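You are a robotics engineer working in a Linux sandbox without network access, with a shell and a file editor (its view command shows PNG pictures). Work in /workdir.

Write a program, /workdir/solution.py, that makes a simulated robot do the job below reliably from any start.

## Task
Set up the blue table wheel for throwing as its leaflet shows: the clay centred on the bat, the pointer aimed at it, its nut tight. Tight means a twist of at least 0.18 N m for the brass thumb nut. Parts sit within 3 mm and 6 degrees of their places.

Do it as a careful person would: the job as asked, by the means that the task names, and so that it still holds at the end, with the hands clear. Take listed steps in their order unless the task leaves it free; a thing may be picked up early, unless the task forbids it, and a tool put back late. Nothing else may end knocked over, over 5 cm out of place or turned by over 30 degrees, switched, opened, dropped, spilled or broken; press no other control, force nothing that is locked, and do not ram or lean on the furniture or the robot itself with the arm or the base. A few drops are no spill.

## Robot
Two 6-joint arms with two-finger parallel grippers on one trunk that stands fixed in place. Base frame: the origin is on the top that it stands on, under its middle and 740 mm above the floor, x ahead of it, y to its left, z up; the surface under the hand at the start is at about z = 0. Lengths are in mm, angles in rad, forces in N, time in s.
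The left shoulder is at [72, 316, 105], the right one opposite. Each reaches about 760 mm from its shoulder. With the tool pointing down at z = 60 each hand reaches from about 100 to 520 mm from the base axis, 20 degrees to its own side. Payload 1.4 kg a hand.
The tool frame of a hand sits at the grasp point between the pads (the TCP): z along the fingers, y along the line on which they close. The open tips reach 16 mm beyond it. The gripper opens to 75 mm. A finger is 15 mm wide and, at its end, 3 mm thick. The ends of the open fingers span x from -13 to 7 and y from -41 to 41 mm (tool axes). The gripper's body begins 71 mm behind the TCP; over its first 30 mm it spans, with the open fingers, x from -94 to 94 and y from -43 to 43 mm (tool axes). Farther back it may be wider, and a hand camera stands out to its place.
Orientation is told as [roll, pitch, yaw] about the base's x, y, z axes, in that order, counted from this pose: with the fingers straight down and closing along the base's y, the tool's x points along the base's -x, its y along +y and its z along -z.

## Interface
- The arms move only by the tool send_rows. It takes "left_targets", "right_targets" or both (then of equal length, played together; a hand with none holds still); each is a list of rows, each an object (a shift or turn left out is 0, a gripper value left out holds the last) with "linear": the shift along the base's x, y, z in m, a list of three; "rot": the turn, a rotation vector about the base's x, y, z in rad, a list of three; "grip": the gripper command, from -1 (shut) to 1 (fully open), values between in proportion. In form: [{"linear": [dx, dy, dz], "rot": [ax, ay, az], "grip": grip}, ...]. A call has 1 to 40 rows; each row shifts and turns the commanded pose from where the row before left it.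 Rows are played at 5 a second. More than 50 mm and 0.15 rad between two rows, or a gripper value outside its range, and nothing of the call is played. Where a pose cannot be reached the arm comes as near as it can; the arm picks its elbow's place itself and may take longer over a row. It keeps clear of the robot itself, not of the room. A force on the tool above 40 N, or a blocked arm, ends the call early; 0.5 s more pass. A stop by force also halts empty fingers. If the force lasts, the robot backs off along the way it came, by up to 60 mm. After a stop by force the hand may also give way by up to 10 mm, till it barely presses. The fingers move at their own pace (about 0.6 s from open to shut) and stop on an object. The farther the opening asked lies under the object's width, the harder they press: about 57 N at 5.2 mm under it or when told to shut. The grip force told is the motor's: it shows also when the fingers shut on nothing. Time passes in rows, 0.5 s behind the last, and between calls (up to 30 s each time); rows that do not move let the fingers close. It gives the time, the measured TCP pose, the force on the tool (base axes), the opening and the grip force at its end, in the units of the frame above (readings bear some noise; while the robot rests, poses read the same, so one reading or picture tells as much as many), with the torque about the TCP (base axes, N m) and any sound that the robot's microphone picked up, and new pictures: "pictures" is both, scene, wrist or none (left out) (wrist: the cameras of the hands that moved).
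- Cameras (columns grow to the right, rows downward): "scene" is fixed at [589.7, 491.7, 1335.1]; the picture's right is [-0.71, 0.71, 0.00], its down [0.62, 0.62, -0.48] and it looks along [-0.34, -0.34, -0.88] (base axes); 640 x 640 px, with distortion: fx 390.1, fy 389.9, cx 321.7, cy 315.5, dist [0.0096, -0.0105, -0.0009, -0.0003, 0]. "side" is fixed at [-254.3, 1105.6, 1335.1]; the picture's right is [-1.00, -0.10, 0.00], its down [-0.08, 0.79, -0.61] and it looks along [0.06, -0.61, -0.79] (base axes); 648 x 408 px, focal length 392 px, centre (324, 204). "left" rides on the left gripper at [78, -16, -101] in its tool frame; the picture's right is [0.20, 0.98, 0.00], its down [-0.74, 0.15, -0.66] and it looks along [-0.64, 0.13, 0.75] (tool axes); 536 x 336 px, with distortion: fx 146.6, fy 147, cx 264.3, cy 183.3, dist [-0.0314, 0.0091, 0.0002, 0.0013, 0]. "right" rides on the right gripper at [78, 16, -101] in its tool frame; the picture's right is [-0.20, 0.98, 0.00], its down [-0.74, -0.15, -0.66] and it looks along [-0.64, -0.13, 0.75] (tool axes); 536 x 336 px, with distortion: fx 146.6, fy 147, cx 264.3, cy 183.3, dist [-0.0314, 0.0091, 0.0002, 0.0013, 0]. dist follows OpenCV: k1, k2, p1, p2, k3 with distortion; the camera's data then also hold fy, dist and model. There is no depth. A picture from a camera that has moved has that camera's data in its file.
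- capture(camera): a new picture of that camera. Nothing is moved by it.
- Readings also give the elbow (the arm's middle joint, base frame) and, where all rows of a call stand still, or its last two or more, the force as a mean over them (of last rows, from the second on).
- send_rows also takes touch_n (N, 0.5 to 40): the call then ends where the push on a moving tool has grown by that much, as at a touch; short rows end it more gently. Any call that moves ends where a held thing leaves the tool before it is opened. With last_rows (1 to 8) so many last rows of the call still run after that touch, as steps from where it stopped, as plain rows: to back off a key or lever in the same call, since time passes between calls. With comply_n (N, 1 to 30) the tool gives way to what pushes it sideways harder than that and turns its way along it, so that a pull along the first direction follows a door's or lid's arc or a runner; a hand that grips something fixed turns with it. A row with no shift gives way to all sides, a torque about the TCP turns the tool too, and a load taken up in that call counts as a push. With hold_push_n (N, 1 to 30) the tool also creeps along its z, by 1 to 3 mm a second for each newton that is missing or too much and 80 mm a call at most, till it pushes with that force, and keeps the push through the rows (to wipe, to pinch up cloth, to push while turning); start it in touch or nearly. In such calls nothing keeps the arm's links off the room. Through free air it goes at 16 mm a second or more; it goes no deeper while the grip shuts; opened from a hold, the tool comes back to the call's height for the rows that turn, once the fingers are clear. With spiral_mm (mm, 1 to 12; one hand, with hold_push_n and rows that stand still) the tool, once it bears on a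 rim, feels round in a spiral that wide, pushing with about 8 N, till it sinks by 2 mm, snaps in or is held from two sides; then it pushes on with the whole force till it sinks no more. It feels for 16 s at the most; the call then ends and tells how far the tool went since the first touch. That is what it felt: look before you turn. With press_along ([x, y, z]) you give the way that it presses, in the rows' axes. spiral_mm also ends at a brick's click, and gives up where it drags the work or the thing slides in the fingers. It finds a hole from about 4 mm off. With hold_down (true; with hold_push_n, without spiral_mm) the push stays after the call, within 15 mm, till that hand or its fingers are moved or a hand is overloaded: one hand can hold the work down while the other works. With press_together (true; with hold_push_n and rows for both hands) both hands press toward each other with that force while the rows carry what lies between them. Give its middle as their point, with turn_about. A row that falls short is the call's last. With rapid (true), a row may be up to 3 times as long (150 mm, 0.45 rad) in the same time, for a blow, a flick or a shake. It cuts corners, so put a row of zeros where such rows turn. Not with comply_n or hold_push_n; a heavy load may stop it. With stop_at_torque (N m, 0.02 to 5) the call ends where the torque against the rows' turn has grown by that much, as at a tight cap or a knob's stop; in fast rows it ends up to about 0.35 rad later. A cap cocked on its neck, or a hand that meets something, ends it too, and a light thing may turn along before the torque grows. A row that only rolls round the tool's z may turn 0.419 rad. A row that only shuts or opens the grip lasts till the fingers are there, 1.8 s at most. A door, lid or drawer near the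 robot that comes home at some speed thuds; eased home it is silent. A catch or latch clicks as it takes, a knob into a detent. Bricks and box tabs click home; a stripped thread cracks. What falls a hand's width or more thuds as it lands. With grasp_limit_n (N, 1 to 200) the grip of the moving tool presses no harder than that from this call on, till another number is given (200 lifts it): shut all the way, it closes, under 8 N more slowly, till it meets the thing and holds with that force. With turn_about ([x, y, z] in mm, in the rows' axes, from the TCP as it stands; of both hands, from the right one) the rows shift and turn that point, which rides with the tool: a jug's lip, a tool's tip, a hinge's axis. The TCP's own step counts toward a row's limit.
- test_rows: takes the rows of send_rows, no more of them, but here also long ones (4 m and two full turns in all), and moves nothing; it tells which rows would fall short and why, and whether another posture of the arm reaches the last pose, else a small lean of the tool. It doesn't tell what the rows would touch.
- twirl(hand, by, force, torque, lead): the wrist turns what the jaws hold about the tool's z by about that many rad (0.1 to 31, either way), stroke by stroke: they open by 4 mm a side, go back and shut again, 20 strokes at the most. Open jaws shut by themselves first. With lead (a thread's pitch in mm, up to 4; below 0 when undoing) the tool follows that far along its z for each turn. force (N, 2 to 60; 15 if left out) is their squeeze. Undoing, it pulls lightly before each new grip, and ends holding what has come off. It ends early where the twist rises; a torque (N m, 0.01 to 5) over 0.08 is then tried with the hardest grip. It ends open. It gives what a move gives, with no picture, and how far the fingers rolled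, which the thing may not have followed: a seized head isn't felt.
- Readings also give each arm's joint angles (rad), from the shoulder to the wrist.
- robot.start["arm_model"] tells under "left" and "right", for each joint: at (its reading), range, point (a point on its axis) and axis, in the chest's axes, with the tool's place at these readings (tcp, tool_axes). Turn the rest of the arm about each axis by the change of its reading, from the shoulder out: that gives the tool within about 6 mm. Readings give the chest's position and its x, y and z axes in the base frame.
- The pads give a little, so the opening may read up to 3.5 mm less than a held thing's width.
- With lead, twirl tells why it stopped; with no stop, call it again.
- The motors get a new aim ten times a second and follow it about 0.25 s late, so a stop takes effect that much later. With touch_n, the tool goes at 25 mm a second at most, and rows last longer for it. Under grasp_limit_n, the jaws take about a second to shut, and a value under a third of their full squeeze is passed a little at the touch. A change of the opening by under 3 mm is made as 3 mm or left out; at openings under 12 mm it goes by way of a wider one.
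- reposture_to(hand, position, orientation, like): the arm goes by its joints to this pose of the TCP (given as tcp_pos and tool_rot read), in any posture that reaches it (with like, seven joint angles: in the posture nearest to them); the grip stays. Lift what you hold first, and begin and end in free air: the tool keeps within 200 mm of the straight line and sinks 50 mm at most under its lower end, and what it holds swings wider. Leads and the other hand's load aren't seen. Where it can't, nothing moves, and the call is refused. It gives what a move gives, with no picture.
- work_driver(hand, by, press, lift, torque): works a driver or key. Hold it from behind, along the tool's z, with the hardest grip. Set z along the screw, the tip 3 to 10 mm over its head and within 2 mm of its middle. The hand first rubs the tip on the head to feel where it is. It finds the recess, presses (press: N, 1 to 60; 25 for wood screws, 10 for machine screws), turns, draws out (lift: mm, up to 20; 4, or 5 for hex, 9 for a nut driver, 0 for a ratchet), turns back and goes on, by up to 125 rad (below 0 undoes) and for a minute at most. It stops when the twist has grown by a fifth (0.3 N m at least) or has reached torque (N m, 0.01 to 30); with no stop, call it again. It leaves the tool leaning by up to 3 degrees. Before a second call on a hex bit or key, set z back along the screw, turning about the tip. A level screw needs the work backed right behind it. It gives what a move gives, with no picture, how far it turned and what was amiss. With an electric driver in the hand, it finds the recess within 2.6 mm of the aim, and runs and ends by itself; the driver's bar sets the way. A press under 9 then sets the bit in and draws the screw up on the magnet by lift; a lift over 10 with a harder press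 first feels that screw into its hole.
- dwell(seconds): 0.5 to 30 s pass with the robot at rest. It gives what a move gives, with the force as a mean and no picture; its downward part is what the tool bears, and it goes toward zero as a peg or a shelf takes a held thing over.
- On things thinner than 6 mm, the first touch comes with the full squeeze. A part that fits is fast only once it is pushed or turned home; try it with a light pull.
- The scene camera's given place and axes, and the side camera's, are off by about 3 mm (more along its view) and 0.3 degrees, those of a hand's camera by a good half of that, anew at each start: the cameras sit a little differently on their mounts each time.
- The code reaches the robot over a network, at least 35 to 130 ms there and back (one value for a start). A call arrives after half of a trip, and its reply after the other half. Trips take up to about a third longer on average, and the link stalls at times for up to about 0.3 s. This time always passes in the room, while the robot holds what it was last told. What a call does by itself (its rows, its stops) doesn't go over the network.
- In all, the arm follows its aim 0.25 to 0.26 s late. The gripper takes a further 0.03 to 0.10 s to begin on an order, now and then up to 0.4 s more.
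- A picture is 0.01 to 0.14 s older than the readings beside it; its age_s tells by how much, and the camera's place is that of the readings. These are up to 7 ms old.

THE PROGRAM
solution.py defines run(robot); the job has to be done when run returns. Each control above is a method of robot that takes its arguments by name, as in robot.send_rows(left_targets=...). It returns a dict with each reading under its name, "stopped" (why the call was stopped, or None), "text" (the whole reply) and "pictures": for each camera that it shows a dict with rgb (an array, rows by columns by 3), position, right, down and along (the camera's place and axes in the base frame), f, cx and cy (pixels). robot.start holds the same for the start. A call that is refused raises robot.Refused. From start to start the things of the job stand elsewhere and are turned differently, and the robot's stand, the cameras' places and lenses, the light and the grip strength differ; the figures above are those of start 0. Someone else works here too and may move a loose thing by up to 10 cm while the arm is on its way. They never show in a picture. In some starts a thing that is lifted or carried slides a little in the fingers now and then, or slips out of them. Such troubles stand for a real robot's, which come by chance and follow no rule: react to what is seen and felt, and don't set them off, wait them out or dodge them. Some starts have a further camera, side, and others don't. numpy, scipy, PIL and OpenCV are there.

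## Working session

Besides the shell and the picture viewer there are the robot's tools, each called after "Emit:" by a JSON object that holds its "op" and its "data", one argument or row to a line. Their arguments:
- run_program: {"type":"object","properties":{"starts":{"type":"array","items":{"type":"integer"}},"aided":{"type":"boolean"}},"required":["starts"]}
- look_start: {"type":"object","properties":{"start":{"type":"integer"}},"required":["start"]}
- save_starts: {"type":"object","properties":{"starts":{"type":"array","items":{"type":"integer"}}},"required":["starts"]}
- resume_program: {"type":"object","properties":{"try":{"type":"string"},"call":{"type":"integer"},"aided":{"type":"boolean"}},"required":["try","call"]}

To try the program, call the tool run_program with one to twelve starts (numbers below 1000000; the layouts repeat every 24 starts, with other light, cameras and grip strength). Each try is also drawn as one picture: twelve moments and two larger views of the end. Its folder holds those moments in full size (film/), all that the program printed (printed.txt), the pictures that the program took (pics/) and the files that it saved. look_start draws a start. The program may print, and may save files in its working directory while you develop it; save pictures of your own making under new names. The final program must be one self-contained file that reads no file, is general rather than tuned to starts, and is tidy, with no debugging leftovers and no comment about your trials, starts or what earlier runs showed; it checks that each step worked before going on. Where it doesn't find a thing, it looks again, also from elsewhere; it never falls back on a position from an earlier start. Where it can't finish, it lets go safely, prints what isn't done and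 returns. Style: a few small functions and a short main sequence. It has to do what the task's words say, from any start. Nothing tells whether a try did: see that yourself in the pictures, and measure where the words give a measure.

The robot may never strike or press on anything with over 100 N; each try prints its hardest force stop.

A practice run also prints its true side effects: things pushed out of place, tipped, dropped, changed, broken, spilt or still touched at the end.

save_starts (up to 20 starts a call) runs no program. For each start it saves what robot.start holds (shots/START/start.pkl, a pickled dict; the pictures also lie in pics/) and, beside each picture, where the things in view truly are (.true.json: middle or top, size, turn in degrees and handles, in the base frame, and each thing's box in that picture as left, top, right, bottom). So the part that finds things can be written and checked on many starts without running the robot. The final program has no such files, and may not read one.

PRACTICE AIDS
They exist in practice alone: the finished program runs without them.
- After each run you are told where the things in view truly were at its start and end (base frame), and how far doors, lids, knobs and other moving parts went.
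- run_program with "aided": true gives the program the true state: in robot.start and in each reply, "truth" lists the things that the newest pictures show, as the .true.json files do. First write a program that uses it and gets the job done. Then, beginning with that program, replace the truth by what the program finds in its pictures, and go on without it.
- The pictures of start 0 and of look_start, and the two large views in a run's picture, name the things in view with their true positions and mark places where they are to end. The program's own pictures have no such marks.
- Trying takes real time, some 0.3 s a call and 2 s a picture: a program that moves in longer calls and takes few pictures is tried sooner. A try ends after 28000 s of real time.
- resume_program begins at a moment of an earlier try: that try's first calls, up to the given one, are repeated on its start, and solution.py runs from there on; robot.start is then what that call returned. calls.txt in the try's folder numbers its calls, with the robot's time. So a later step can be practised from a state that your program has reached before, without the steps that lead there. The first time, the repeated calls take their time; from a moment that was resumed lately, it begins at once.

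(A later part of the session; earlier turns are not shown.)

```bash
cd /workdir && cat src/50_vision.py
```

```text
# --------------------------------------------------------------------- vision

SEEN = 0.35  # the least share of a thing's edges that must be found in a picture
THERE = 0.45  # the share that shows it to be still in its place
FOUND = 0.51  # and to be in a new one; a large thing needs more
SWELL = 1.0  # pixels
BLURS = (8, 8, 5, 3, 2, 2, 1)


def gradients(image):
    return [cv2.Sobel(np.float32(image), -1, *order, scale=1 / 8) for order in ((1, 0), (0, 1))]


def gain_for(picture):
    """The factor that brings a camera's edges to a standard strength."""
    return float(70 / np.percentile(norm(np.dstack(gradients(picture['rgb'])), axis=2), 98))


def unhidden(eye, points, bodies):
    """Which of the points none of the bodies hides from the eye."""
    seen = np.ones(len(points), bool)
    for body in bodies:
        to_body = inv(body.pose)
        seen[seen] = ~body.shape.hides(place(to_body, eye), place(to_body, points[seen]))
    return seen


def search(sights, T, moves, doubt, blurs=BLURS):
    """Breeds from some motions of a body at T the one that brings its edges onto those in the pictures."""
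    chance, firm = np.random.default_rng(0), inv(doubt)
    sights = [(view, E[::len(E) // 120 + 1]) for view, E in sights if len(E)]
    stiffness = sum(view.stiffness(E, T) for view, E in sights) / len(sights)
    for r in blurs:
        score = sum(view.nearness(E, T, moves, r) for view, E in sights) / len(sights) - 0.003 * (moves @ firm * moves).sum(1)
        best = moves[np.argsort(-score)[:60]]
        spread = np.linalg.cholesky(inv(4 * firm + stiffness / (0.3 * r) ** 2))
        moves = np.vstack([best, np.repeat(best, 14, 0) + chance.normal(size=(840, 6)) @ spread.T])
    return score.max(), best[0]


class Match(NamedTuple):
    fit: float      # the share of the edges in sight that were found
    support: float  # how many these are
    pose: np.ndarray
    move: np.ndarray
    information: np.ndarray
    pull: np.ndarray


class View:
    """A picture, with the camera's body and the things that may block its sight."""

    def __init__(self, picture, gain, camera, hand, things, balls):
        self.gain, self.camera, self.hand, self.things, self.balls = gain, camera, hand, things, balls
        self.image = picture['rgb'].astype(np.float32)
        self.size = np.array(self.image.shape[1::-1])
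        self.focal = np.array([picture['f'], picture.get('fy', picture['f'])])
        self.centre = np.array([picture['cx'], picture['cy']])
        self.dist = [float(k) for k in picture.get('dist', np.zeros(5))]
        self.unexplained, self.tinted = np.ones((2, *self.image.shape[:2]), np.float32)

    def pixels(self, points):
        """Where points, given in the camera's frame, lie in the picture."""
        depth = np.maximum(points[..., 2], 1e-3)
        x, y = (points[..., 0] / depth).clip(-3, 3), (points[..., 1] / depth).clip(-3, 3)
        k1, k2, p1, p2, k3 = self.dist
        r = np.minimum(x * x + y * y, 5)
        gain = 1 + r * (k1 + r * (k2 + r * k3))
        return np.stack([x * gain + 2 * p1 * x * y + p2 * (r + 2 * x * x),
                         y * gain + p1 * (r + 2 * y * y) + 2 * p2 * x * y], -1) * self.focal + self.centre

    def index(self, uv):
        return tuple(np.int32(uv[..., k] + 0.5).clip(0, self.size[k] - 1) for k in (1, 0))

    def covers(self, uv):
        return ((uv > 2) & (uv < self.size - 3)).all(-1)

    def in_sight(self, body, points):
        """Which of the points, given in the base frame, are in the picture and not hidden by another body."""
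        camera = self.camera.pose
        Q = place(inv(camera), points)
        seen = self.covers(self.pixels(Q)) & (Q[:, 2] > 20)
        for ball in self.balls[norm(self.balls[:, :3] - camera[:3, 3], axis=1) < norm(Q, axis=1).max(initial=0) + 40]:
            seen &= ~crosses(camera[:3, 3], points, ball[:3], ball[3])
        seen[seen] = unhidden(camera[:3, 3], points[seen], [other for other in self.hand + self.things if other is not body])
        return seen

    def edges(self, body, T, alone=False):
        """The creases and outlines that are in sight with the body at T."""
        E, eye = body.shape.edges, place(inv(T), self.camera.pose[:3, 3])
        rays = eye - E[:, :3]
        E = E[((E[:, 6:9] * E[:, 9:]).sum(1) < 0.6) | ((rays * E[:, 6:9]).sum(1) * (rays * E[:, 9:]).sum(1) < 0)]
        E = E if alone else E[self.in_sight(body, place(T, E[:, :3]))]
        return E[~body.shape.hides(eye, E[:, :3])] if body.shape.grow < 0 else E

    def project(self, E, T):
        """The edges' pixels, normals and weights, and how a motion of their body shifts the pixels."""
        T = inv(self.camera.pose) @ T
        Q = place(T, E[:, :3])
        uv = self.pixels(Q)
        along = self.pixels(Q + E[:, 3:6] @ T[:3, :3].T) - uv
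        slope = np.stack([(self.pixels(Q + 0.1 * axis) - uv) * 10 for axis in T[:3, :3].T], 2)
        return (uv, unit(along) @ [[0, 1], [-1, 0]], np.minimum(norm(along, axis=1), 2.5) / 2.5,
                np.concatenate([slope, np.cross(E[:, None, :3], slope)], 2))

    def edge_maps(self):
        """For each blur and each of eight directions: how near each pixel is to such an edge."""
        gx, gy = gradients(self.image * self.gain)
        xx, xy, yy = [(a * b).sum(2) for a, b in ((gx, gx), (gx, gy), (gy, gy))]
        power = [c * c * xx + 2 * c * s * xy + s * s * yy for c, s in np.float32([np.cos(turns(16)), np.sin(turns(16))]).T[:8]]
        strength = [self.unexplained * self.tinted * p / (p + 50) * (p / (xx + yy + 1)) ** 3 for p in power]
        return {r: np.array([cv2.GaussianBlur(cv2.dilate(s, np.ones((r | 1, r | 1))), (0, 0), r / 2) -
                             0.6 * cv2.blur(cv2.dilate(s, np.ones((r | 1, r | 1))), (31, 31)) for s in strength])
                for r in set(BLURS)}

    def blank_known(self):
        """Keeps the known things' edges, and all of those that have none, out of the edge maps."""
        for body in self.things:
            self.unexplained[self.index(self.project(self.edges(body, body.pose), body.pose)[0])] = 0
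            for solid in body.shape.solids * (not len(body.shape.edges)):
                Q = place(inv(self.camera.pose) @ body.pose, solid.edges[:, :3])
                Q = Q[Q[:, 2] > 0.35 * np.abs(Q[:, :2]).max(1)]
                if len(Q):
                    cv2.fillConvexPoly(self.unexplained, cv2.convexHull(np.int32(self.pixels(Q))), 0)
        self.unexplained = cv2.erode(self.unexplained, np.ones((4, 4)))

    def stiffness(self, E, T):
        """The mean square by which a motion of the body shifts its edges across themselves."""
        _, across, weight, J = self.project(E, T)
        J = np.einsum('ni,nij->nj', across, J)
        return J.T * weight @ J / weight.sum()

    def nearness(self, E, T, moves, blur):
        """For each motion of the body: how near its edges come to like ones in the picture."""
        weight, T = self.project(E, T)[2], inv(self.camera.pose) @ T
        turned = np.float32(Rotation.from_rotvec(-moves[:, 3:]).as_matrix() @ T[:3, :3].T)
        Q = np.float32(E[:, :3]) @ turned + np.float32(place(T, moves[:, None, :3]))
        uv = self.pixels(Q)
        along = self.pixels(Q + np.float32(E[:, 3:6]) @ turned) - uv
        way = np.int32(np.arctan2(along[..., 1], along[..., 0]) * 8 / np.pi + 12.5) % 8
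        return (self.edge_maps[blur][(way, *self.index(uv))] * self.covers(uv)) @ weight / weight.sum()

    def nearest_edge(self, uv, across, reach):
        """The distance across to the likeliest edge at each pixel, and the edge's strength."""
        s = np.arange(-reach.max() - 1, reach.max() + 1.1, 0.5)
        grid, along = uv[:, None] + across[:, None] * s[:, None], across[:, None, ::-1] * [1, -1]
        profile = sum(cv2.remap(self.image, np.float32(grid + k * along), None, cv2.INTER_CUBIC,
                                borderMode=cv2.BORDER_REPLICATE) for k in (-0.9, 0, 0.9)) / 3
        slope = norm(profile[:, 2:] - profile[:, :-2], axis=2) * self.gain
        a, b, c = slope[:, :-2], slope[:, 1:-1], slope[:, 2:]
        where = s[2:-2] + 0.25 * (c - a) / np.maximum(2 * b - a - c, 1e-6)
        b = b * ((b > a) & (b >= c) & (np.abs(where) < reach[:, None]))
        best = np.arange(len(uv)), (np.minimum(b, 25) * np.exp(-(s[2:-2] / reach[:, None]) ** 2)).argmax(1)
        return where[best] * (b[best] > 0), b[best] ** 2 / (b[best] ** 2 + 100)

    def refine(self, body, move, doubt, reaches):
        """Fits the body to the nearest edges, starting from a motion of it."""
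        for k, reach in enumerate(reaches):
            T = body.pose @ step(move)
            if k % 4 == 0:
                E = self.edges(body, T)
            if len(E) < 6:
                return Match(0.0, 0.0, T, move, np.zeros((6, 6)), np.zeros(6))
            uv, across, length, J = self.project(E, T)
            J = np.einsum('ni,nij->nj', across, J)
            reach = 1.6 + np.minimum(2.5 * np.sqrt((J @ doubt * J).sum(1)), reach)
            miss, strength = self.nearest_edge(uv, across, reach)
            length, strength = length * (self.unexplained[self.index(uv)] + 1e-3), strength * self.tinted[self.index(uv)]
            weight = length * strength / ((0.3 * reach) ** 2 + miss ** 2)
            # Blur makes a thing look stouter or slimmer, which must not be taken for its distance.
            swell = (unit(J[:, :3]) * unit(E[:, 6:9] + E[:, 9:])).sum(1)
            J = J - np.outer(swell, swell * weight @ J) / (swell ** 2 @ weight + 1 / SWELL ** 2)
            information, pull = J.T * weight @ J, J.T * weight @ miss
            last, move = move, np.linalg.solve(inv(doubt) + information, pull + information @ move)
        fit = np.average(strength * (np.abs(miss) < 0.9), weights=length)
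        # Errors that many edges share set a floor under what one picture can tell.
        ray, size = place(inv(T), self.camera.pose[:3, 3]) - body.shape.middle, norm(uv.std(0)) + 1
        floor = np.diag([0.08 ** 2] * 3 + [(0.15 / size) ** 2] * 3)
        floor[:3, :3] += np.outer(ray, ray) * (0.25 / size) ** 2
        A = adjoint(pose(body.shape.middle)) * max(1, 0.75 / (fit + 0.01)) ** 3
        soften = inv(np.eye(6) + information @ A @ floor @ A.T)
        return Match(fit, fit * length.sum(), T, last, soften @ information, soften @ pull)

    def match(self, body, thorough):
        """The best fit near the body's pose; a thorough one also tries farther off."""
        A = body.motion_against(self.camera)
        doubt = A @ body.belief.cov @ A.T + 1e-4 * np.diag(SURPRISE ** 2)
        best = self.refine(body, np.zeros(6), doubt, (8, 6, 4, 3, 2, 1, 0.5, 0))
        if thorough and 0 < best.fit < 0.85:
            doubt = 2 * doubt + body.spread(*body.slack)
            moves = np.random.default_rng(0).normal(size=(2000, 6)) @ np.linalg.cholesky(doubt).T
            _, move = search([(self, self.edges(body, body.pose))], body.pose, moves, doubt)
            other = self.refine(body, move, doubt, (2, 2, 1, 1, 0.5, 0))
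            if other.support > best.support + 18 * body.held and other.fit > best.fit + (0.15 if body.held else 0.04):
                if body.parent and other.fit > best.fit + 0.15:
                    body.loosen(*body.slack)
                return other
        return best

    def observe(self, body, thorough=False, match=None):
        """Corrects the belief by the body's edges; gives the share of them that fits."""
        match, belief = match or self.match(body, thorough), body.belief
        if match.fit > SEEN:
            prior, seen = belief.mean.copy(), inv(self.camera.pose) @ match.pose
            for _ in range(3):
                A = body.motion_against(self.camera)
                gain = belief.cov @ A.T @ inv(np.eye(6) + match.information @ A @ belief.cov @ A.T)
                error = offset(np.eye(4), inv(body.pose) @ self.camera.pose @ seen) + A @ (belief.mean - prior)
                belief.mean = prior + gain @ (match.pull + match.information @ error)
            cov = belief.cov - gain @ match.information @ A @ belief.cov
            belief.cov = (cov + cov.T) / 2
        return match.fit
```

```bash
cd /workdir && cat src/70_cell.py
```

```text
# ------------------------------------------------------------ finding the parts

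NO_EDGES = np.zeros((0, 12))
# What stands round the wheel and must be left alone: its leaflet, the next counter with its stock, the other kit.
BENCH = Shape(Solid(np.vstack([block(110, 216, 0, 0, 316), block(36, 216, 285, 285, 390)])),
              Solid(block(450, 300, 0, 20, 0, 760)), Solid(block(245, 175, 0, 78, -80, 675)),
              *[Solid(rod(24, 0, top, x, -500)) for x, top in ((-120, 11), (-42, 11), (36, 11), (115, 39))],
              Solid(block(140, 35, 0, 75, 0, -595)), Solid(block(160, 100, 0, 200, 0, -750)),
              Solid(np.vstack([block(120, 220, 0, 0, 296, -760), block(40, 220, 290, 290, 376, -760)])), edges=NO_EDGES)
TRUNK = Shape(Solid(block(40, 40, 0, 900)), *[Solid(points) for y in (300, -300) for points in
                                               (block(40, 105, 0, 12, 60, y), rod(63, 0, 185, 60, y))], edges=NO_EDGES)
REST = Shape(*[Solid(block(55, 6, -28, 0, y=y)) for y in (36, -36)], Solid(block(6, 30, -28, -18)))
IN_RACK = [('pin', (-50, 0, 30)), ('pin', (-5, 0, 30)), ('post', (45, 0, 4))]
GRID = 3
FAR_EDGE = 750
TONES = np.array([(1 / 3, 1 / 3, 1 / 3), (1, -1.22, 0.22), (0.133, 1.133, -0.867)])


class Looks(NamedTuple):
    """How a part shows on the top. Colours are brightness, redness and yellowness against the top's."""
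    colour: tuple
    spread: tuple
    level: float          # the height of its outline over its origin
    headings: np.ndarray  # those that look different
    feet: tuple = (0,)    # the heights at which it may lie

    def likeness(self, colours, leeway=1.0):
        return np.exp(-np.square(np.square((colours - self.colour) / self.spread / leeway)).sum(2))


LOOKS = {
    'wheel': Looks((-0.2, -0.62, -0.76), (1, 0.35, 0.4), DECK, np.arange(-40, 41, 10) * DEG),
    'pan': Looks((0.5, -0.115, -0.16), (0.9, 0.06, 0.18), 20, turns(24)),
    'head': Looks((0.6, -0.13, -0.22), (0.6, 0.06, 0.15), 20, turns(18) / 2),
    'bat': Looks((-0.3, 0.6, -0.16), (1, 0.3, 0.3), 9, turns(18) / 2, (28, 0)),
    'rack': Looks((0.3, 0, 0.16), (0.45, 0.06, 0.1), 30, turns(36)),
    'pointer': Looks((-1.3, -0.05, -0.85), (0.9, 0.3, 0.45), 7, turns(36)),
    'ball': Looks((-0.1, -0.08, 0.25), (0.8, 0.045, 0.15), 22, turns(1)),
    'nut': Looks((-0.45, -0.08, 0.8), (0.8, 0.25, 0.45), 10, turns(1)),
    'pin': Looks((0.2, -0.09, -0.3), (0.9, 0.09, 0.15), 8, turns(1)),
    'post': Looks((0.2, -0.1, -0.31), (0.7, 0.08, 0.15), 12, turns(1)),
}


@functools.lru_cache
def stencil(name, heading):
    """Weights that are positive on a part's outline from above and negative round it."""
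    shape, gap = SHAPES[name], round(LOOKS[name].level / 2.5 / GRID)
    n = int(norm(shape.points[:, :2], axis=1).max() / GRID) + gap + 4
    points = np.stack(np.mgrid[-n:n + 1, -n:n + 1, -1:0], -1).reshape(-1, 3) * GRID @ spin(heading)[:3, :3]
    inside = shape.hides(3000 * Z, points).reshape(2 * n + 1, -1)
    away = cv2.distanceTransform(np.uint8(~inside), cv2.DIST_L2, 5)
    ring = (away > gap) & (away <= gap + 3)
    return inside / inside.sum() - 0.8 * ring / ring.sum()


@functools.lru_cache
def plane(level):
    """A grid of points at one height over the top."""
    x, y = np.mgrid[20:780:GRID, -520:950:GRID]
    return np.stack([x, y, np.full(x.shape, level)], -1)


def sharpness(view, points):
    """How well the picture shows these points of the top; 0 where something known hides the top."""
    eye = view.camera.pose[:3, 3]
    rays = points.reshape(-1, 3) - eye
    weight = (-rays[:, 2] * 500 ** 2 / norm(rays, axis=1) ** 3) ** 2
    weight *= (rays[:, 2] < 0) & (weight > 0.03)
    weight[weight > 0] *= view.in_sight(None, eye + (rays * (0.5 - eye[2]) / rays[:, 2:])[weight > 0])
    return np.minimum(weight, 2).reshape(points.shape[:-1])


def tones(view, points):
    uv = np.float32(view.pixels(place(inv(view.camera.pose), points)))
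    return np.log(cv2.remap(view.image, uv, None, cv2.INTER_LINEAR) + 8) @ TONES.T


def top_colour(view):
    points = plane(0)[::4, ::4]
    seen, colour = tones(view, points)[sharpness(view, points) > 0], np.array([4.45, 0.18, 2.46])
    for width in (0.07, 0.06, 0.04, 0.04):
        alike = (np.abs(seen - colour) < [1, width, 2 * width]).all(1)
        colour = np.median(seen[alike], 0) if alike.any() else colour
    return colour


def focus(view, part):
    """From now on only those edges count in the picture that can be the part's."""
    view.blank_known()
    if not part.shape.large:
        likeness = LOOKS[part.name].likeness(np.log(cv2.blur(view.image, (3, 3)) + 8) @ TONES.T - top_colour(view), 1.3)
        view.tinted = cv2.dilate(np.float32(likeness), np.ones((7, 7)))


def guesses(views, name):
    """The few poses at which a part's outline covers its colour best, each with its score."""
    looks, maps = LOOKS[name], []
    for foot in looks.feet:
        points, likeness, total = plane(foot + looks.level), 0, 0.05
        for view in views:
            weight = cv2.resize(sharpness(view, points[1::3, 1::3]), points.shape[1::-1])
            likeness += weight * looks.likeness(tones(view, points) - top_colour(view))
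            total += weight
        maps.append([cv2.filter2D(np.float32(likeness / total), -1, stencil(name, a), borderType=cv2.BORDER_CONSTANT)
                     for a in looks.headings])
    scores = np.array(maps)
    least = max(0.15, 0.75 * scores.max())
    for _ in range(4):
        f, k, i, j = np.unravel_index(scores.argmax(), scores.shape)
        if scores[f, k, i, j] > least:
            yield pose([*points[i, j, :2], looks.feet[f]], looks.headings[k] * Z), scores[f, k, i, j]
        scores[f, np.cos(looks.headings - looks.headings[k]) > 0.95, max(i - 6, 0):i + 7, max(j - 6, 0):j + 7] = 0


def dropped(points, middle, moves, tilt, relief):
    """Gives each motion of a part about its middle the height and lean at which the part rests on the relief."""
    chance, points = np.random.default_rng(0), np.float32(points[::len(points) // 120 + 1])
    moves[:, 2] = np.inf
    for lean in tilt * np.array([0, 1, 1, 1, 0.7, 0.7, 0.5, 0.5, 0.3, 0.3, 0.2]):
        trial = moves + chance.normal(size=moves.shape) * [0, 0, 0, lean, lean, 0]
        turned = points @ np.float32(Rotation.from_rotvec(-trial[:, 3:]).as_matrix())
        i, j = [np.int32((turned[..., k] + trial[:, k:k + 1] + middle[k] - plane(0)[0, 0, k]) / GRID + 0.5)
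                .clip(0, relief.shape[k] - 1) for k in (0, 1)]
        trial[:, 2] = (relief[i, j] - turned[..., 2]).max(1)
        moves = np.where(trial[:, 2:3] < moves[:, 2:3], trial, moves)
    return moves


class Cell:
    """The robot, the things that it has seen and those that it still misses."""

    def __init__(self, robot):
        self.robot, self.belief = robot, Belief()
        self.things = [Body(self.belief, np.eye(4), shape=TRUNK)]
        self.arms = [Arm(self, side) for side in ('left', 'right')]
        self.missing = [Body(self.belief, None, np.ones(6), shape=SHAPES[name], name=name)
                        for name in ('wheel', 'head', 'pan', 'pan', 'bat', 'rack', 'pointer', 'ball', 'nut')]

    def named(self, name):
        return [thing for thing in self.things if thing.name == name]

    def solids(self, without=()):
        posed = [(thing.pose, solid) for thing in self.things if thing not in without for solid in thing.shape.solids]
        return [(inv(T), place(T, solid.middle), solid) for T, solid in posed]

    def seek(self, views):
        """Looks for the missing parts in these pictures."""
        sigma = [6, 6, 0.2, 0.002, 0.002, 0.12]
        for part in list(self.missing):
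            if part.name != 'wheel' and not self.named('wheel'):
                break
            best = 0, None, []
            for T, score in guesses(views, part.name):
                part.put(T, sigma)
                worth = {view: sharpness(view, place(T, part.shape.points)).mean() for view in views}
                good = sorted([view for view in views if worth[view] > 0.1 * max(worth.values())], key=worth.get)[::-1]
                fit = np.mean([view.match(part, True).fit for view in good[:2]] or 0)
                log('      cand', part.name, show(T), round(score, 2), round(fit, 2), len(good))
                if fit > (0.2 if part.name == 'ball' else 0.45):
                    best = max(best, (fit + score, T, good), key=lambda b: b[0])
            if best[0]:
                part.put(best[1], sigma)
                first, *rest = best[2]
                match = first.match(part, True)
                part.loosen([50, 50, 0, 0, 0, 0.3], part.pose)
                first.observe(part, match=match)
                for view in rest:
                    view.observe(part, True)
                self.enter(part)

    def enter(self, part):
        """Adds a part that was found, and what goes with it."""
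        self.missing.remove(part)
        self.things.append(part)
        if part.name == 'wheel':
            self.things.append(Body(self.belief, np.eye(4), parent=part, shape=BENCH))
        if part.name == 'bat' and part.pose[2, 3] > 20:
            self.things.append(Body(self.belief, part.pose, [2, 2, 0.5, 0.005, 0.005, 0.05], shape=REST, name='rest'))
        if part.name == 'rack':
            part.shape = SHAPES['bare rack']
            self.things += [Body(self.belief, pose(at), [0.5, 0.5, 0.2, 0.01, 0.01, 0.03], part, SHAPES[name], name)
                            for name, at in IN_RACK]

    def ground(self, points):
        """The height of the parts that lie at each of these points of the top."""
        height, parts = np.zeros(len(points)), [thing for thing in self.things if thing.name]
        for rise in 2.0 ** np.arange(7, -2, -1):
            height += rise * ~unhidden(1e5 * Z, points + np.outer(height + rise, Z), parts)
        return height

    def bears(self, part, T, within):
        """Whether the part could lie at T: on the top or on another part, and inside nothing."""
        points, fixed = place(T, part.shape.points), [thing for thing in self.things if not thing.name]
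        return (points[:, 0].max() < FAR_EDGE and least_gap(points, self.solids()) > -within
                and least_gap(points, self.solids(fixed)) < within)

    def levelled(self, part, T, lie):
        """The pose near T at which the part lies level so."""
        middle, (x, y, _) = place(T, part.shape.middle), (T @ inv(lie))[:3, 0]
        T = pose(middle * [1, 1, 0], np.arctan2(y, x) * Z) @ pose(-place(lie, part.shape.middle) * [1, 1, 0]) @ lie
        points = place(T, part.shape.points)
        return lifted(T, np.percentile(self.ground(points * [1, 1, 0]), 85))

    def hunt(self, part, lies, views, point, reach):
        """The likeliest poses for a part that lies about a point in one of several ways, level or not."""
        chance, size, found = np.random.default_rng(0), part.shape.radius, []
        tilt, relief = 0.3 if size > 50 else 0.03, self.ground(plane(0).reshape(-1, 3)).reshape(plane(0).shape[:2])
        for lie, heading in itertools.product(lies, turns(12)):
            middle = pose(place(lie, part.shape.middle))
            T, A = pose(point, heading * Z) @ inv(middle) @ lie, adjoint(inv(lie) @ middle @ spin(-heading))
            moves = chance.normal(size=(min(150 * reach, 9000), 6)) * [reach, reach, 0, 0, 0, 0.2]
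            moves = dropped(place(T, part.shape.points) - point, point, moves, tilt, relief) @ A.T
            doubt = A * np.square([2 * reach, 2 * reach, 150, tilt, tilt, 0.3]) @ A.T
            score, move = search([(view, view.edges(part, T, alone=True)) for view in views], T, moves, doubt,
                                 [r for r in BLURS[:-1] if r < max(4, size / 5)])
            found.append((score, T @ step(move), lie))
        return [(T, lie) for _, T, lie in sorted(found, key=lambda f: -f[0]) if self.bears(part, T, 12)]
```

```bash
cd /workdir && cat src/80_handling.py
```

```text
# ------------------------------------------------------------------- handling

HOME = 2.3  # a part that is this near the bottom of its seat is in
SEATED = np.array([0.7, 0.7, 0.3, 0.02, 0.02, 0.03])
# How far short of its seat and aside a part lands, try by try. As it presses, the soft wrist slides it ahead.
LANDINGS = [(0, 0), (0, 0), (2.7, 0), (2.7, -1), (0, 0), (3.5, 1.2), (3.5, -2), (0, 0), (2, 0), (2.7, 2.2)]
# Where the hands look from: the side, the arm's heading in degrees and how far it leans out.
OVERVIEWS = [[('left', 30, 0), ('left', 0, 0.5), ('left', -5, 0), ('left', -50, 0), ('right', 45, 0), ('right', 10, 0.1)],
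             [('right', -10, 0), ('right', 25, 0.5), ('right', -25, 0), ('left', -28, 0), ('left', 30, 0.5), ('left', 50, 0)]]


def grasped(hold, part):
    """The pads have centred the part and lined it up with themselves."""
    arm = hold.arm
    part.attach(arm)
    part.T = part.T @ hold.grasp.askew @ inv(hold.grasp.tool)
    part.loosen([0.3, 2, 0.3, 0.1, 0.01, 0.05], arm.pose)
    part.settle(arm.pose @ inv(hold.grasp.tool), [9, 0.3, 9, 0.015, 1, 0.015], arm.pose, arm)
    arm.hold, arm.payload = hold, (place(part.local, part.shape.middle), KINDS[part.name].mass)


def may_slide(hold, part, sink=1.5, turn=0.005):
    """A held part may sink in the fingers and droop round the line between them."""
    pads = place(part.pose, hold.grasp.point)
    lever = norm((part.middle - pads)[:2])
    part.loosen([0.1, 0.1, sink, 0.002, 0.002, 0.002], pose(pads))
    part.loosen([0, 0, 0, 0, turn + lever / 1500, 0], pose(pads - hold.arm.pose[:3, 3]) @ hold.arm.pose)


def park(arm):
    T = arm.lookout(-25 * arm.chain.sign)[6]
    if norm(offset(arm.pose, T)[:3]) > 30:
        arm.travel(T)


def overview(cell, places):
    """Pictures of the whole top from above."""
    views = []
    for side, azimuth, out in places:
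        arm = cell.arms[side == 'right']
        if arm.other.q[0] > 0.3 or arm.other.q[1] > 0.3:
            park(arm.other)
        with contextlib.suppress(Failed):
            arm.travel(arm.lookout(azimuth, out)[6], 75)
        views.append(arm.snapshot())
    return views


def survey(cell):
    """Looks over the whole top, and once more from other places if a part is still missing."""
    for places in OVERVIEWS:
        cell.seek(overview(cell, places))
        if not cell.missing:
            return
    raise Failed('not found: ' + ', '.join(part.name for part in cell.missing))


def visit(cell, arms, points, distances, worth, obstacles=()):
    """Takes a hand to where its camera sees these points well; gives the arm, or None if there is no such place."""
    solids, ways = cell.solids() + list(obstacles), []
    for arm, distance, heading, tilt in itertools.product(arms, distances, turns(24), (5, 25, 40, 55, 70, 85)):
        T = tool(points.mean(0), heading, tilt * DEG) @ pose((-40, 0, -distance))
        ease, eye = arm.ease(T, 75, solids), (T @ arm.camera.local)[:3, 3]
        if ease > 0.2:
            seen = unhidden(eye, points, [thing for thing in cell.things if not thing.held]).mean()
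            ways.append((min(ease, 0.7) + 2 * seen - distance / 300 + worth(eye), arm, T))
    for _, arm, T in sorted(ways, key=lambda way: -way[0])[:12:3]:
        with contextlib.suppress(Failed):
            if not arm.other.held:
                park(arm.other)
            arm.travel(T, 75)
            log('   watch', arm.side, round(_, 2), show(T))
            return arm


def ring(point, radius):
    return point + rod(radius, 0, 0, sides=8)


def loose_round(cell, point):
    return [thing for thing in cell.things if thing.name not in ('', 'wheel') and not thing.parent
            and norm(thing.middle - point) < 100 + thing.shape.radius]


def look_round(cell, part, point, radius, distance, views, count):
    """Adds pictures of a place where the part may be, each taken from another side."""
    points = ring(point, radius)
    points[:, 2] = cell.ground(points).clip(0, 130) + 8
    for _ in range(count):
        sights = [unit(view.camera.pose[:3, 3] - points.mean(0)) for view in views]
        arm = visit(cell, cell.arms, points, [distance], lambda eye: min(
            [3 * norm(unit(eye - points.mean(0)) - sight) for sight in sights] + [2]) + unit(eye - points.mean(0))[2])
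        if arm:
            views.append(arm.snapshot(*loose_round(cell, point)))
            focus(views[-1], part)


def weigh(part, views, T, sigma, parent):
    """Puts the part at T and corrects it by the pictures; gives how much of its edges is found, and how much is in sight."""
    part.put(T, 1e-3 * np.ones(6), parent)
    part.loosen(sigma, pose(part.middle))
    for view in views[::-1]:
        view.observe(part, not parent)
    matches = [view.match(part, False) for view in views]
    return sum(match.support for match in matches), sum(match.support / (match.fit + 0.01) + 1 for match in matches)


def suspects(cell, part, views, point, reach, seats):
    """Where the part may be: how much likelier that is than a leaning pose, then the pose, its sigma and its parent."""
    for base, seat in seats:
        if norm((place(base.pose @ seat, part.shape.middle) - point)[:2]) < 2.5 * reach:
            yield 0.15, (seat, SEATED, base)
    for T, lie in cell.hunt(part, lies_of(part.name), views, point, reach)[:5]:
        yield 0.06, (cell.levelled(part, T, lie), [3, 3, 0.4, 0.004, 0.004, 0.1], None)
        yield 0.0, (T, [3, 3, 3, 0.06, 0.06, 0.1], None)


def best_pose(cell, part, views, point, reach, seats):
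    """Puts the part at the pose about a point that the pictures bear out best; gives the share of its edges that fits."""
    belief, best = cell.belief, (0, 0, None)
    mean, cov = belief.mean, belief.cov
    for bonus, where in list(suspects(cell, part, views, point, reach, seats)):
        belief.mean, belief.cov = mean.copy(), cov.copy()
        found, shown = weigh(part, views, *where)
        log('      try', bonus, show(part.pose), round(found), round(found / shown, 2), cell.bears(part, part.pose, 5))
        twin = any(norm(other.middle - part.middle) < 9 for other in cell.named(part.name))
        unmistakable = part.shape.large and found > 0.72 * shown
        if not twin and (unmistakable or cell.bears(part, part.pose, 5)):
            best = max(best, (found + (bonus - SEEN) * shown, found / shown, where), key=lambda b: b[0])
    belief.mean, belief.cov = mean, cov
    if best[2]:
        weigh(part, views, *best[2])
    return best[1]


def likely_places(cell, part, last):
    """Where the thing was last, then where its colour shows, then farther off; each with how widely to search."""
    yield from [(last, 50), (last, 110)]
    for places in OVERVIEWS * (part.name in LOOKS):
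        yield from [(place(T, part.shape.middle) * [1, 1, 0], 25) for T, _ in guesses(overview(cell, places), part.name)]
    yield from [(last + 180 * way, 90) for way in (Y, -Y, -X, X)]


def find_again(cell, part, seats=()):
    """Looks for a thing that is not where it was, and makes sure of it from near."""
    away = [thing for thing in cell.things if part in (thing, thing.parent)]
    cell.things[:] = [thing for thing in cell.things if thing not in away]
    last = part.middle * [1, 1, 0]
    for thing in loose_round(cell, last):
        thing.loosen([3, 3, 0, 0, 0, 0.04], thing.pose)
    for point, reach in likely_places(cell, part, last):
        views, before = [], (cell.belief.mean.copy(), cell.belief.cov.copy())
        look_round(cell, part, point, reach, 100 + 1.5 * reach, views, 3)
        if views and best_pose(cell, part, views, point, reach, seats) > SEEN:
            point = part.middle * [1, 1, 0]
            look_round(cell, part, point, part.shape.radius / 2, 50 + part.shape.radius, views, 2)
            if best_pose(cell, part, views, point, round(6 + part.shape.radius / 7), seats) > FOUND + part.shape.radius / 1000:
                cell.things += away
                part.faint = norm(point - last) < 8
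                return
        cell.belief.mean, cell.belief.cov = before
    raise Failed(f'the {part.name} is lost')


def release(hold, part):
    hold.arm.payload = NO_LOAD
    hold.arm.grip(hold.opening)
    hold.arm.move(backed_off(hold.arm.pose, part.name), pace=10)


def close_in(hold, part, share):
    """Takes the open fingers down to the part, but for a share of the way."""
    arm = hold.arm
    for _ in range(2):
        T = part.pose @ hold.grasp.askew
        goal = between(T, approach(T, hold.grasp, part.name), share)
        arm.reach(goal, 1.5 if share else 0.7, pace=6, touch_n=10)
        if norm(offset(arm.pose, goal)[:3]) < 4:
            return
    arm.balked.append(T)
    release(hold, part)
    raise Lost(part, 'cannot be reached so')


def take(hold, part):
    """Picks the part up and draws it clear of where it lay."""
    arm, kind = hold.arm, KINDS[part.name]
    rack = [part.parent] if part.parent in arm.cell.named('rack') else []
    park(arm.other)
    arm.travel(approach(part.pose @ hold.grasp.askew, hold.grasp, part.name), hold.opening)
    part.loosen(TURNED * (not rack), pose(part.pose[:3, 3]))
    for share in (1, 0.55, 0):
        fits = arm.look(*rack, part)
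        if share and max(fits[body] + 0.2 * body.faint for body in (*rack, part)) < THERE:
            raise Lost((*rack, part)[0], 'is not where it was')
        close_in(hold, part, share)
    arm.look(part)
    arm.grip(0, grasp_limit_n=kind.force)
    if abs(arm.opening - hold.grasp.width) > 6 or arm.opening < 2:
        release(hold, part)
        raise Lost(part, 'was missed by the fingers')
    grasped(hold, part)
    arm.move(lifted(arm.pose, kind.sink + 6), pace=6)
    arm.move(lifted(arm.pose, 15))
    may_slide(hold, part)
    arm.look(part)


class Placing:
    """A held part on its way to a seat on a base or on the top, with one of the turns that look the same."""

    def __init__(self, hold, part, base, seat, turn):
        self.hold, self.arm, self.part, self.base = hold, hold.arm, part, base
        self.seat, self.turned = seat, seat @ spin(turn)
        self.rim, self.watcher, self.lead = KINDS[part.name].sink if base else 0, None, np.zeros(3)

    def over(self, height):
        return lifted(self.base.pose @ self.turned if self.base else self.turned, height)

    @property
    def miss(self):
        return offset(self.over(0), self.part.pose)

    def tool(self, height):
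        return pose(self.lead) @ self.over(height) @ inv(self.part.local)

    def look(self):
        both = self.part, *[self.base] * bool(self.base)
        fit = self.arm.look(*both)[self.part]
        if self.watcher:
            self.watcher.look(*both[::-1])
        return fit

    def bumped(self, turn):
        """Looks after a touch, which may rock a loose base and turn a round part in the fingers."""
        if self.base and self.base.parent:
            self.base.loosen([0.2, 0.2, 0, 0.02, 0.02, 0.01], self.base.pose)
        if self.part.held and KINDS[self.part.name].symmetry > 4:
            may_slide(self.hold, self.part, 0.2, turn)
        return self.look()

    def arrive(self):
        self.arm.travel(self.tool(self.rim + 16))
        may_slide(self.hold, self.part)
        if self.base and self.part.name in ('ball', 'post', 'pointer', 'nut'):
            self.watch()

    def watch(self):
        """One camera tells distance poorly, so the free hand comes to look from the side."""
        point, chain, cell = self.over(self.rim + 3)[:3, 3], self.arm.chain, self.arm.cell
        taken = [self.arm.bulk(chain.frames(chain.joints(self.tool(height))[0])) for height in (0, self.rim + 16)]
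        sight = unit((point - self.arm.camera.pose[:3, 3]) * [1, 1, 0])
        self.watcher = visit(cell, [self.arm.other], ring(point, 8), (100, 140, 190),
                             lambda eye: -abs(unit((point - eye) * [1, 1, 0]) @ sight), taken)
        if self.watcher:
            self.watcher.look(*cell.named('wheel'))

    def hover(self):
        for height in (10, 4):
            self.look()
            if self.arm.posture(self.tool(self.rim))[1] < -0.03:
                raise Failed(f'the {self.part.name} has turned too far in the fingers')
            self.arm.reach(self.tool(self.rim + height), 0.2 + height / 8, pace=5, touch_n=15)
        self.bumped(0)

    def touch_down(self, depth=4, force=5):
        self.arm.move(self.tool(-depth), pace=2, touch_n=force)
        self.bumped(0.02)
        log('   left', self.miss[:3])

    def feel(self):
        self.arm.send([self.arm.reading] * 3, hold_push_n=8, spiral_mm=3, press_along=[0, 0, -1])
        self.bumped(0.06)
        log('   left after spiral', self.miss[:3])

    def is_under(self, height, within=5):
        return self.miss[2] < height and norm(self.miss[:2]) < within

    def lower(self):
        """Goes down from touch to touch and feels round where the part bears on a ledge; tells whether it got in."""
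        ledge = self.rim
        for force in (5, 7, 9, 11):
            self.touch_down(force=force + 2 * self.lead.any())
            if not self.is_under(max(ledge - 1.5, HOME)) and self.is_under(np.inf, 2) and not self.lead.any():
                self.feel()
            self.lead = np.zeros(3)
            if self.is_under(HOME) or not self.is_under(ledge - 1.5):
                break
            ledge = self.miss[2]
            self.arm.move(self.tool(ledge + 1))
        return self.is_under(max(HOME, 0.4 * self.rim))

    def insert(self):
        ahead = unit((self.arm.pose[:3, 3] - self.arm.frames[3][:3, 3]) * [1, 1, 0])
        for attempt, (short, aside) in enumerate(LANDINGS[2:] if self.part.name == 'post' else LANDINGS[:-2]):
            if attempt and not self.watcher:
                self.watch()
            self.lead = aside * np.cross(Z, ahead) - short * ahead
            self.hover()
            if self.lower():
                return
            self.arm.move(lifted(self.arm.pose, self.rim + 12 - self.miss[2]), pace=4)
            if attempt % 2:
                self.part.loosen(*self.part.slack)
                self.part.loosen(TURNED, self.part.pose)
            self.bumped(0.01)
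        raise Failed(f'the {self.part.name} does not go into its place')

    def true_up(self):
        """Turns a base that was pushed round within its play back, by the part that sits on it."""
        base = self.base
        turn = offset(base.parent.pose @ base.T @ self.turned, self.part.pose)[5]
        log('   TRUE', turn / DEG)
        if abs(turn) > 1.4 * DEG:
            self.arm.swing(base.pose[:3, 3], -1.2 * np.clip(turn, -0.05, 0.05), touch_n=10)
            base.put(base.T, SEATED / 2, base.parent)
            self.look()

    def stand(self):
        for _ in range(3):
            self.hover()
            self.touch_down(0.5, 3)
            if not self.base or norm(self.miss[:2]) < 0.9:
                break
            self.lead = self.lead - self.miss[:3] * [0.7, 0.7, 0]

    def let_go(self):
        part, fall = self.part, max(self.miss[2] - HOME, 0)
        log('   SEAT', self.miss * [1, 1, 1, 57, 57, 57])
        part.attach(self.base)
        release(self.hold, part)
        part.put(self.seat, SEATED + ([0, 0, fall / 2, 0, 0, 0] if self.rim else [0.8, 0.8, 0.2, 0, 0, 0]), self.base)
        fit = self.bumped(0)
        log('   FREE', offset(self.over(0) @ inv(self.turned) @ self.seat, part.pose) * [1, 1, 1, 57, 57, 57])
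        if fit < SEEN:
            raise Lost(part, 'is not where it was put')


def carry(planner, hold, base, seats):
    """Brings the held part to over that one of the seats at which the arm is most at ease."""
    ways = [Placing(hold, planner.part, base, seat, turn) for seat in seats for turn in turns(planner.kind.symmetry)]
    placing = max(ways, key=lambda way: planner.ease(hold, way.tool(drop_at(way.seat)), way.rim))
    placing.arrive()
    return placing


def set_down(planner, hold, spots):
    placing = carry(planner, hold, None, spots)
    placing.stand()
    hold.arm.move(lifted(hold.arm.pose, 1))
    placing.let_go()


def drag_out(planner):
    """Draws a part that lies too close to something toward more room."""
    part, (merit, arm, tips, shift) = planner.part, max(planner.drags(), key=lambda way: way[0], default=[0] * 4)
    if merit > 0:
        log('NOTE drag', arm.side, round(merit, 2), shift)
        park(arm.other)
        arm.travel(lifted(part.pose @ tips, 25), 0)
        for height in (15, 4):
            arm.look(part)
            arm.reach(lifted(part.pose @ tips, height), pace=6, touch_n=10)
        if arm.move(lifted(arm.pose, -9), pace=2, touch_n=3)['stopped']:
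            arm.move(pose(shift) @ arm.pose, pace=5, hold_push_n=3, press_along=[0, 0, -1])
            part.put(pose(shift) @ part.pose, SURPRISE)
        arm.move(lifted(arm.pose, 30))


def fetch(cell, part, base, seat):
    """Brings a part to just over its seat, if need be by way of a free spot."""
    for _ in range(5):
        planner = Planner(cell, part)
        merit, hold, spot = planner.plan(part.pose, like(base.pose @ seat, part.name))
        if hold is None:
            if not part.parent:
                drag_out(planner)
            break
        log('PLAN', part.name, hold.arm.side, round(merit, 2), spot is not None, show(hold.grasp.tool))
        take(hold, part)
        if spot is None:
            return carry(planner, hold, base, [seat])
        set_down(planner, hold, [spot])
    raise Failed(f'neither hand can take the {part.name} to its place')


def put_away(arm):
    """Puts down what the hand holds, at a free spot if it can."""
    for part in arm.held:
        planner, hold = Planner(arm.cell, part), arm.hold._replace(grasp=arm.hold.grasp._replace(tool=inv(part.local)))
        spots = [spot for spot in planner.spots(*planner.kind.waits) if planner.bring([hold], spot)]
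        with contextlib.suppress(Failed):
            set_down(planner, hold, spots or list(planner.spots(hold.grasp.lie)) or [part.pose])
    for part in arm.held:
        local = part.local
        part.attach(None)
        arm.move(lifted(arm.pose, -part.pose[2, 3]), pace=4, touch_n=5)
        part.put(arm.pose @ local, SURPRISE)
        release(arm.hold, part)


def sits(part, base, seat, within):
    """Whether the part is on its seat; one that fell into it rides on the base from then on."""
    seat = min(like(seat, part.name), key=lambda T: apart(base.pose @ T, part.pose))
    miss = offset(base.pose @ seat, part.pose)
    proud = place(part.pose, part.shape.points)[:, 2].max() - place(base.pose @ seat, part.shape.points)[:, 2].max()
    if norm(miss[:2]) > within or miss[2] > 3 or proud > 5 or norm(miss[3:]) > 0.2:
        log('NOTE off its seat' if norm(miss[:3]) < 30 else '   away', miss * [1, 1, 1, 57, 57, 57], round(proud, 1))
        return False
    if part.parent is not base:
        part.put(seat, SEATED, base)
    return True


def install(cell, part, base, seat):
    """Puts a part on its seat and sees that it sits there."""
    seats = [(base, seat)] + [(part.parent, part.T)] * bool(part.parent)
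    for attempt in range(8):
        try:
            placing = fetch(cell, part, base, seat)
            if placing.rim:
                placing.insert()
            else:
                placing.stand()
            if part.name == 'bat':
                placing.true_up()
            placing.let_go()
        except Lost as lost:
            log('NOTE', lost)
            if part.held:
                hold = part.parent.hold
                part.attach(None)
                release(hold, part)
            find_again(cell, lost.thing, seats * (lost.thing is part))
        except Failed as trouble:
            log('NOTE', trouble)
            for arm in cell.arms:
                put_away(arm)
            find_again(cell, *((part.parent,) if part.parent in cell.named('rack') else (part, seats)))
        if sits(part, base, seat, 5 if KINDS[part.name].sink else 1.3 + attempt / 7):
            return
    raise Failed(f'the {part.name} does not stay in its place')
```

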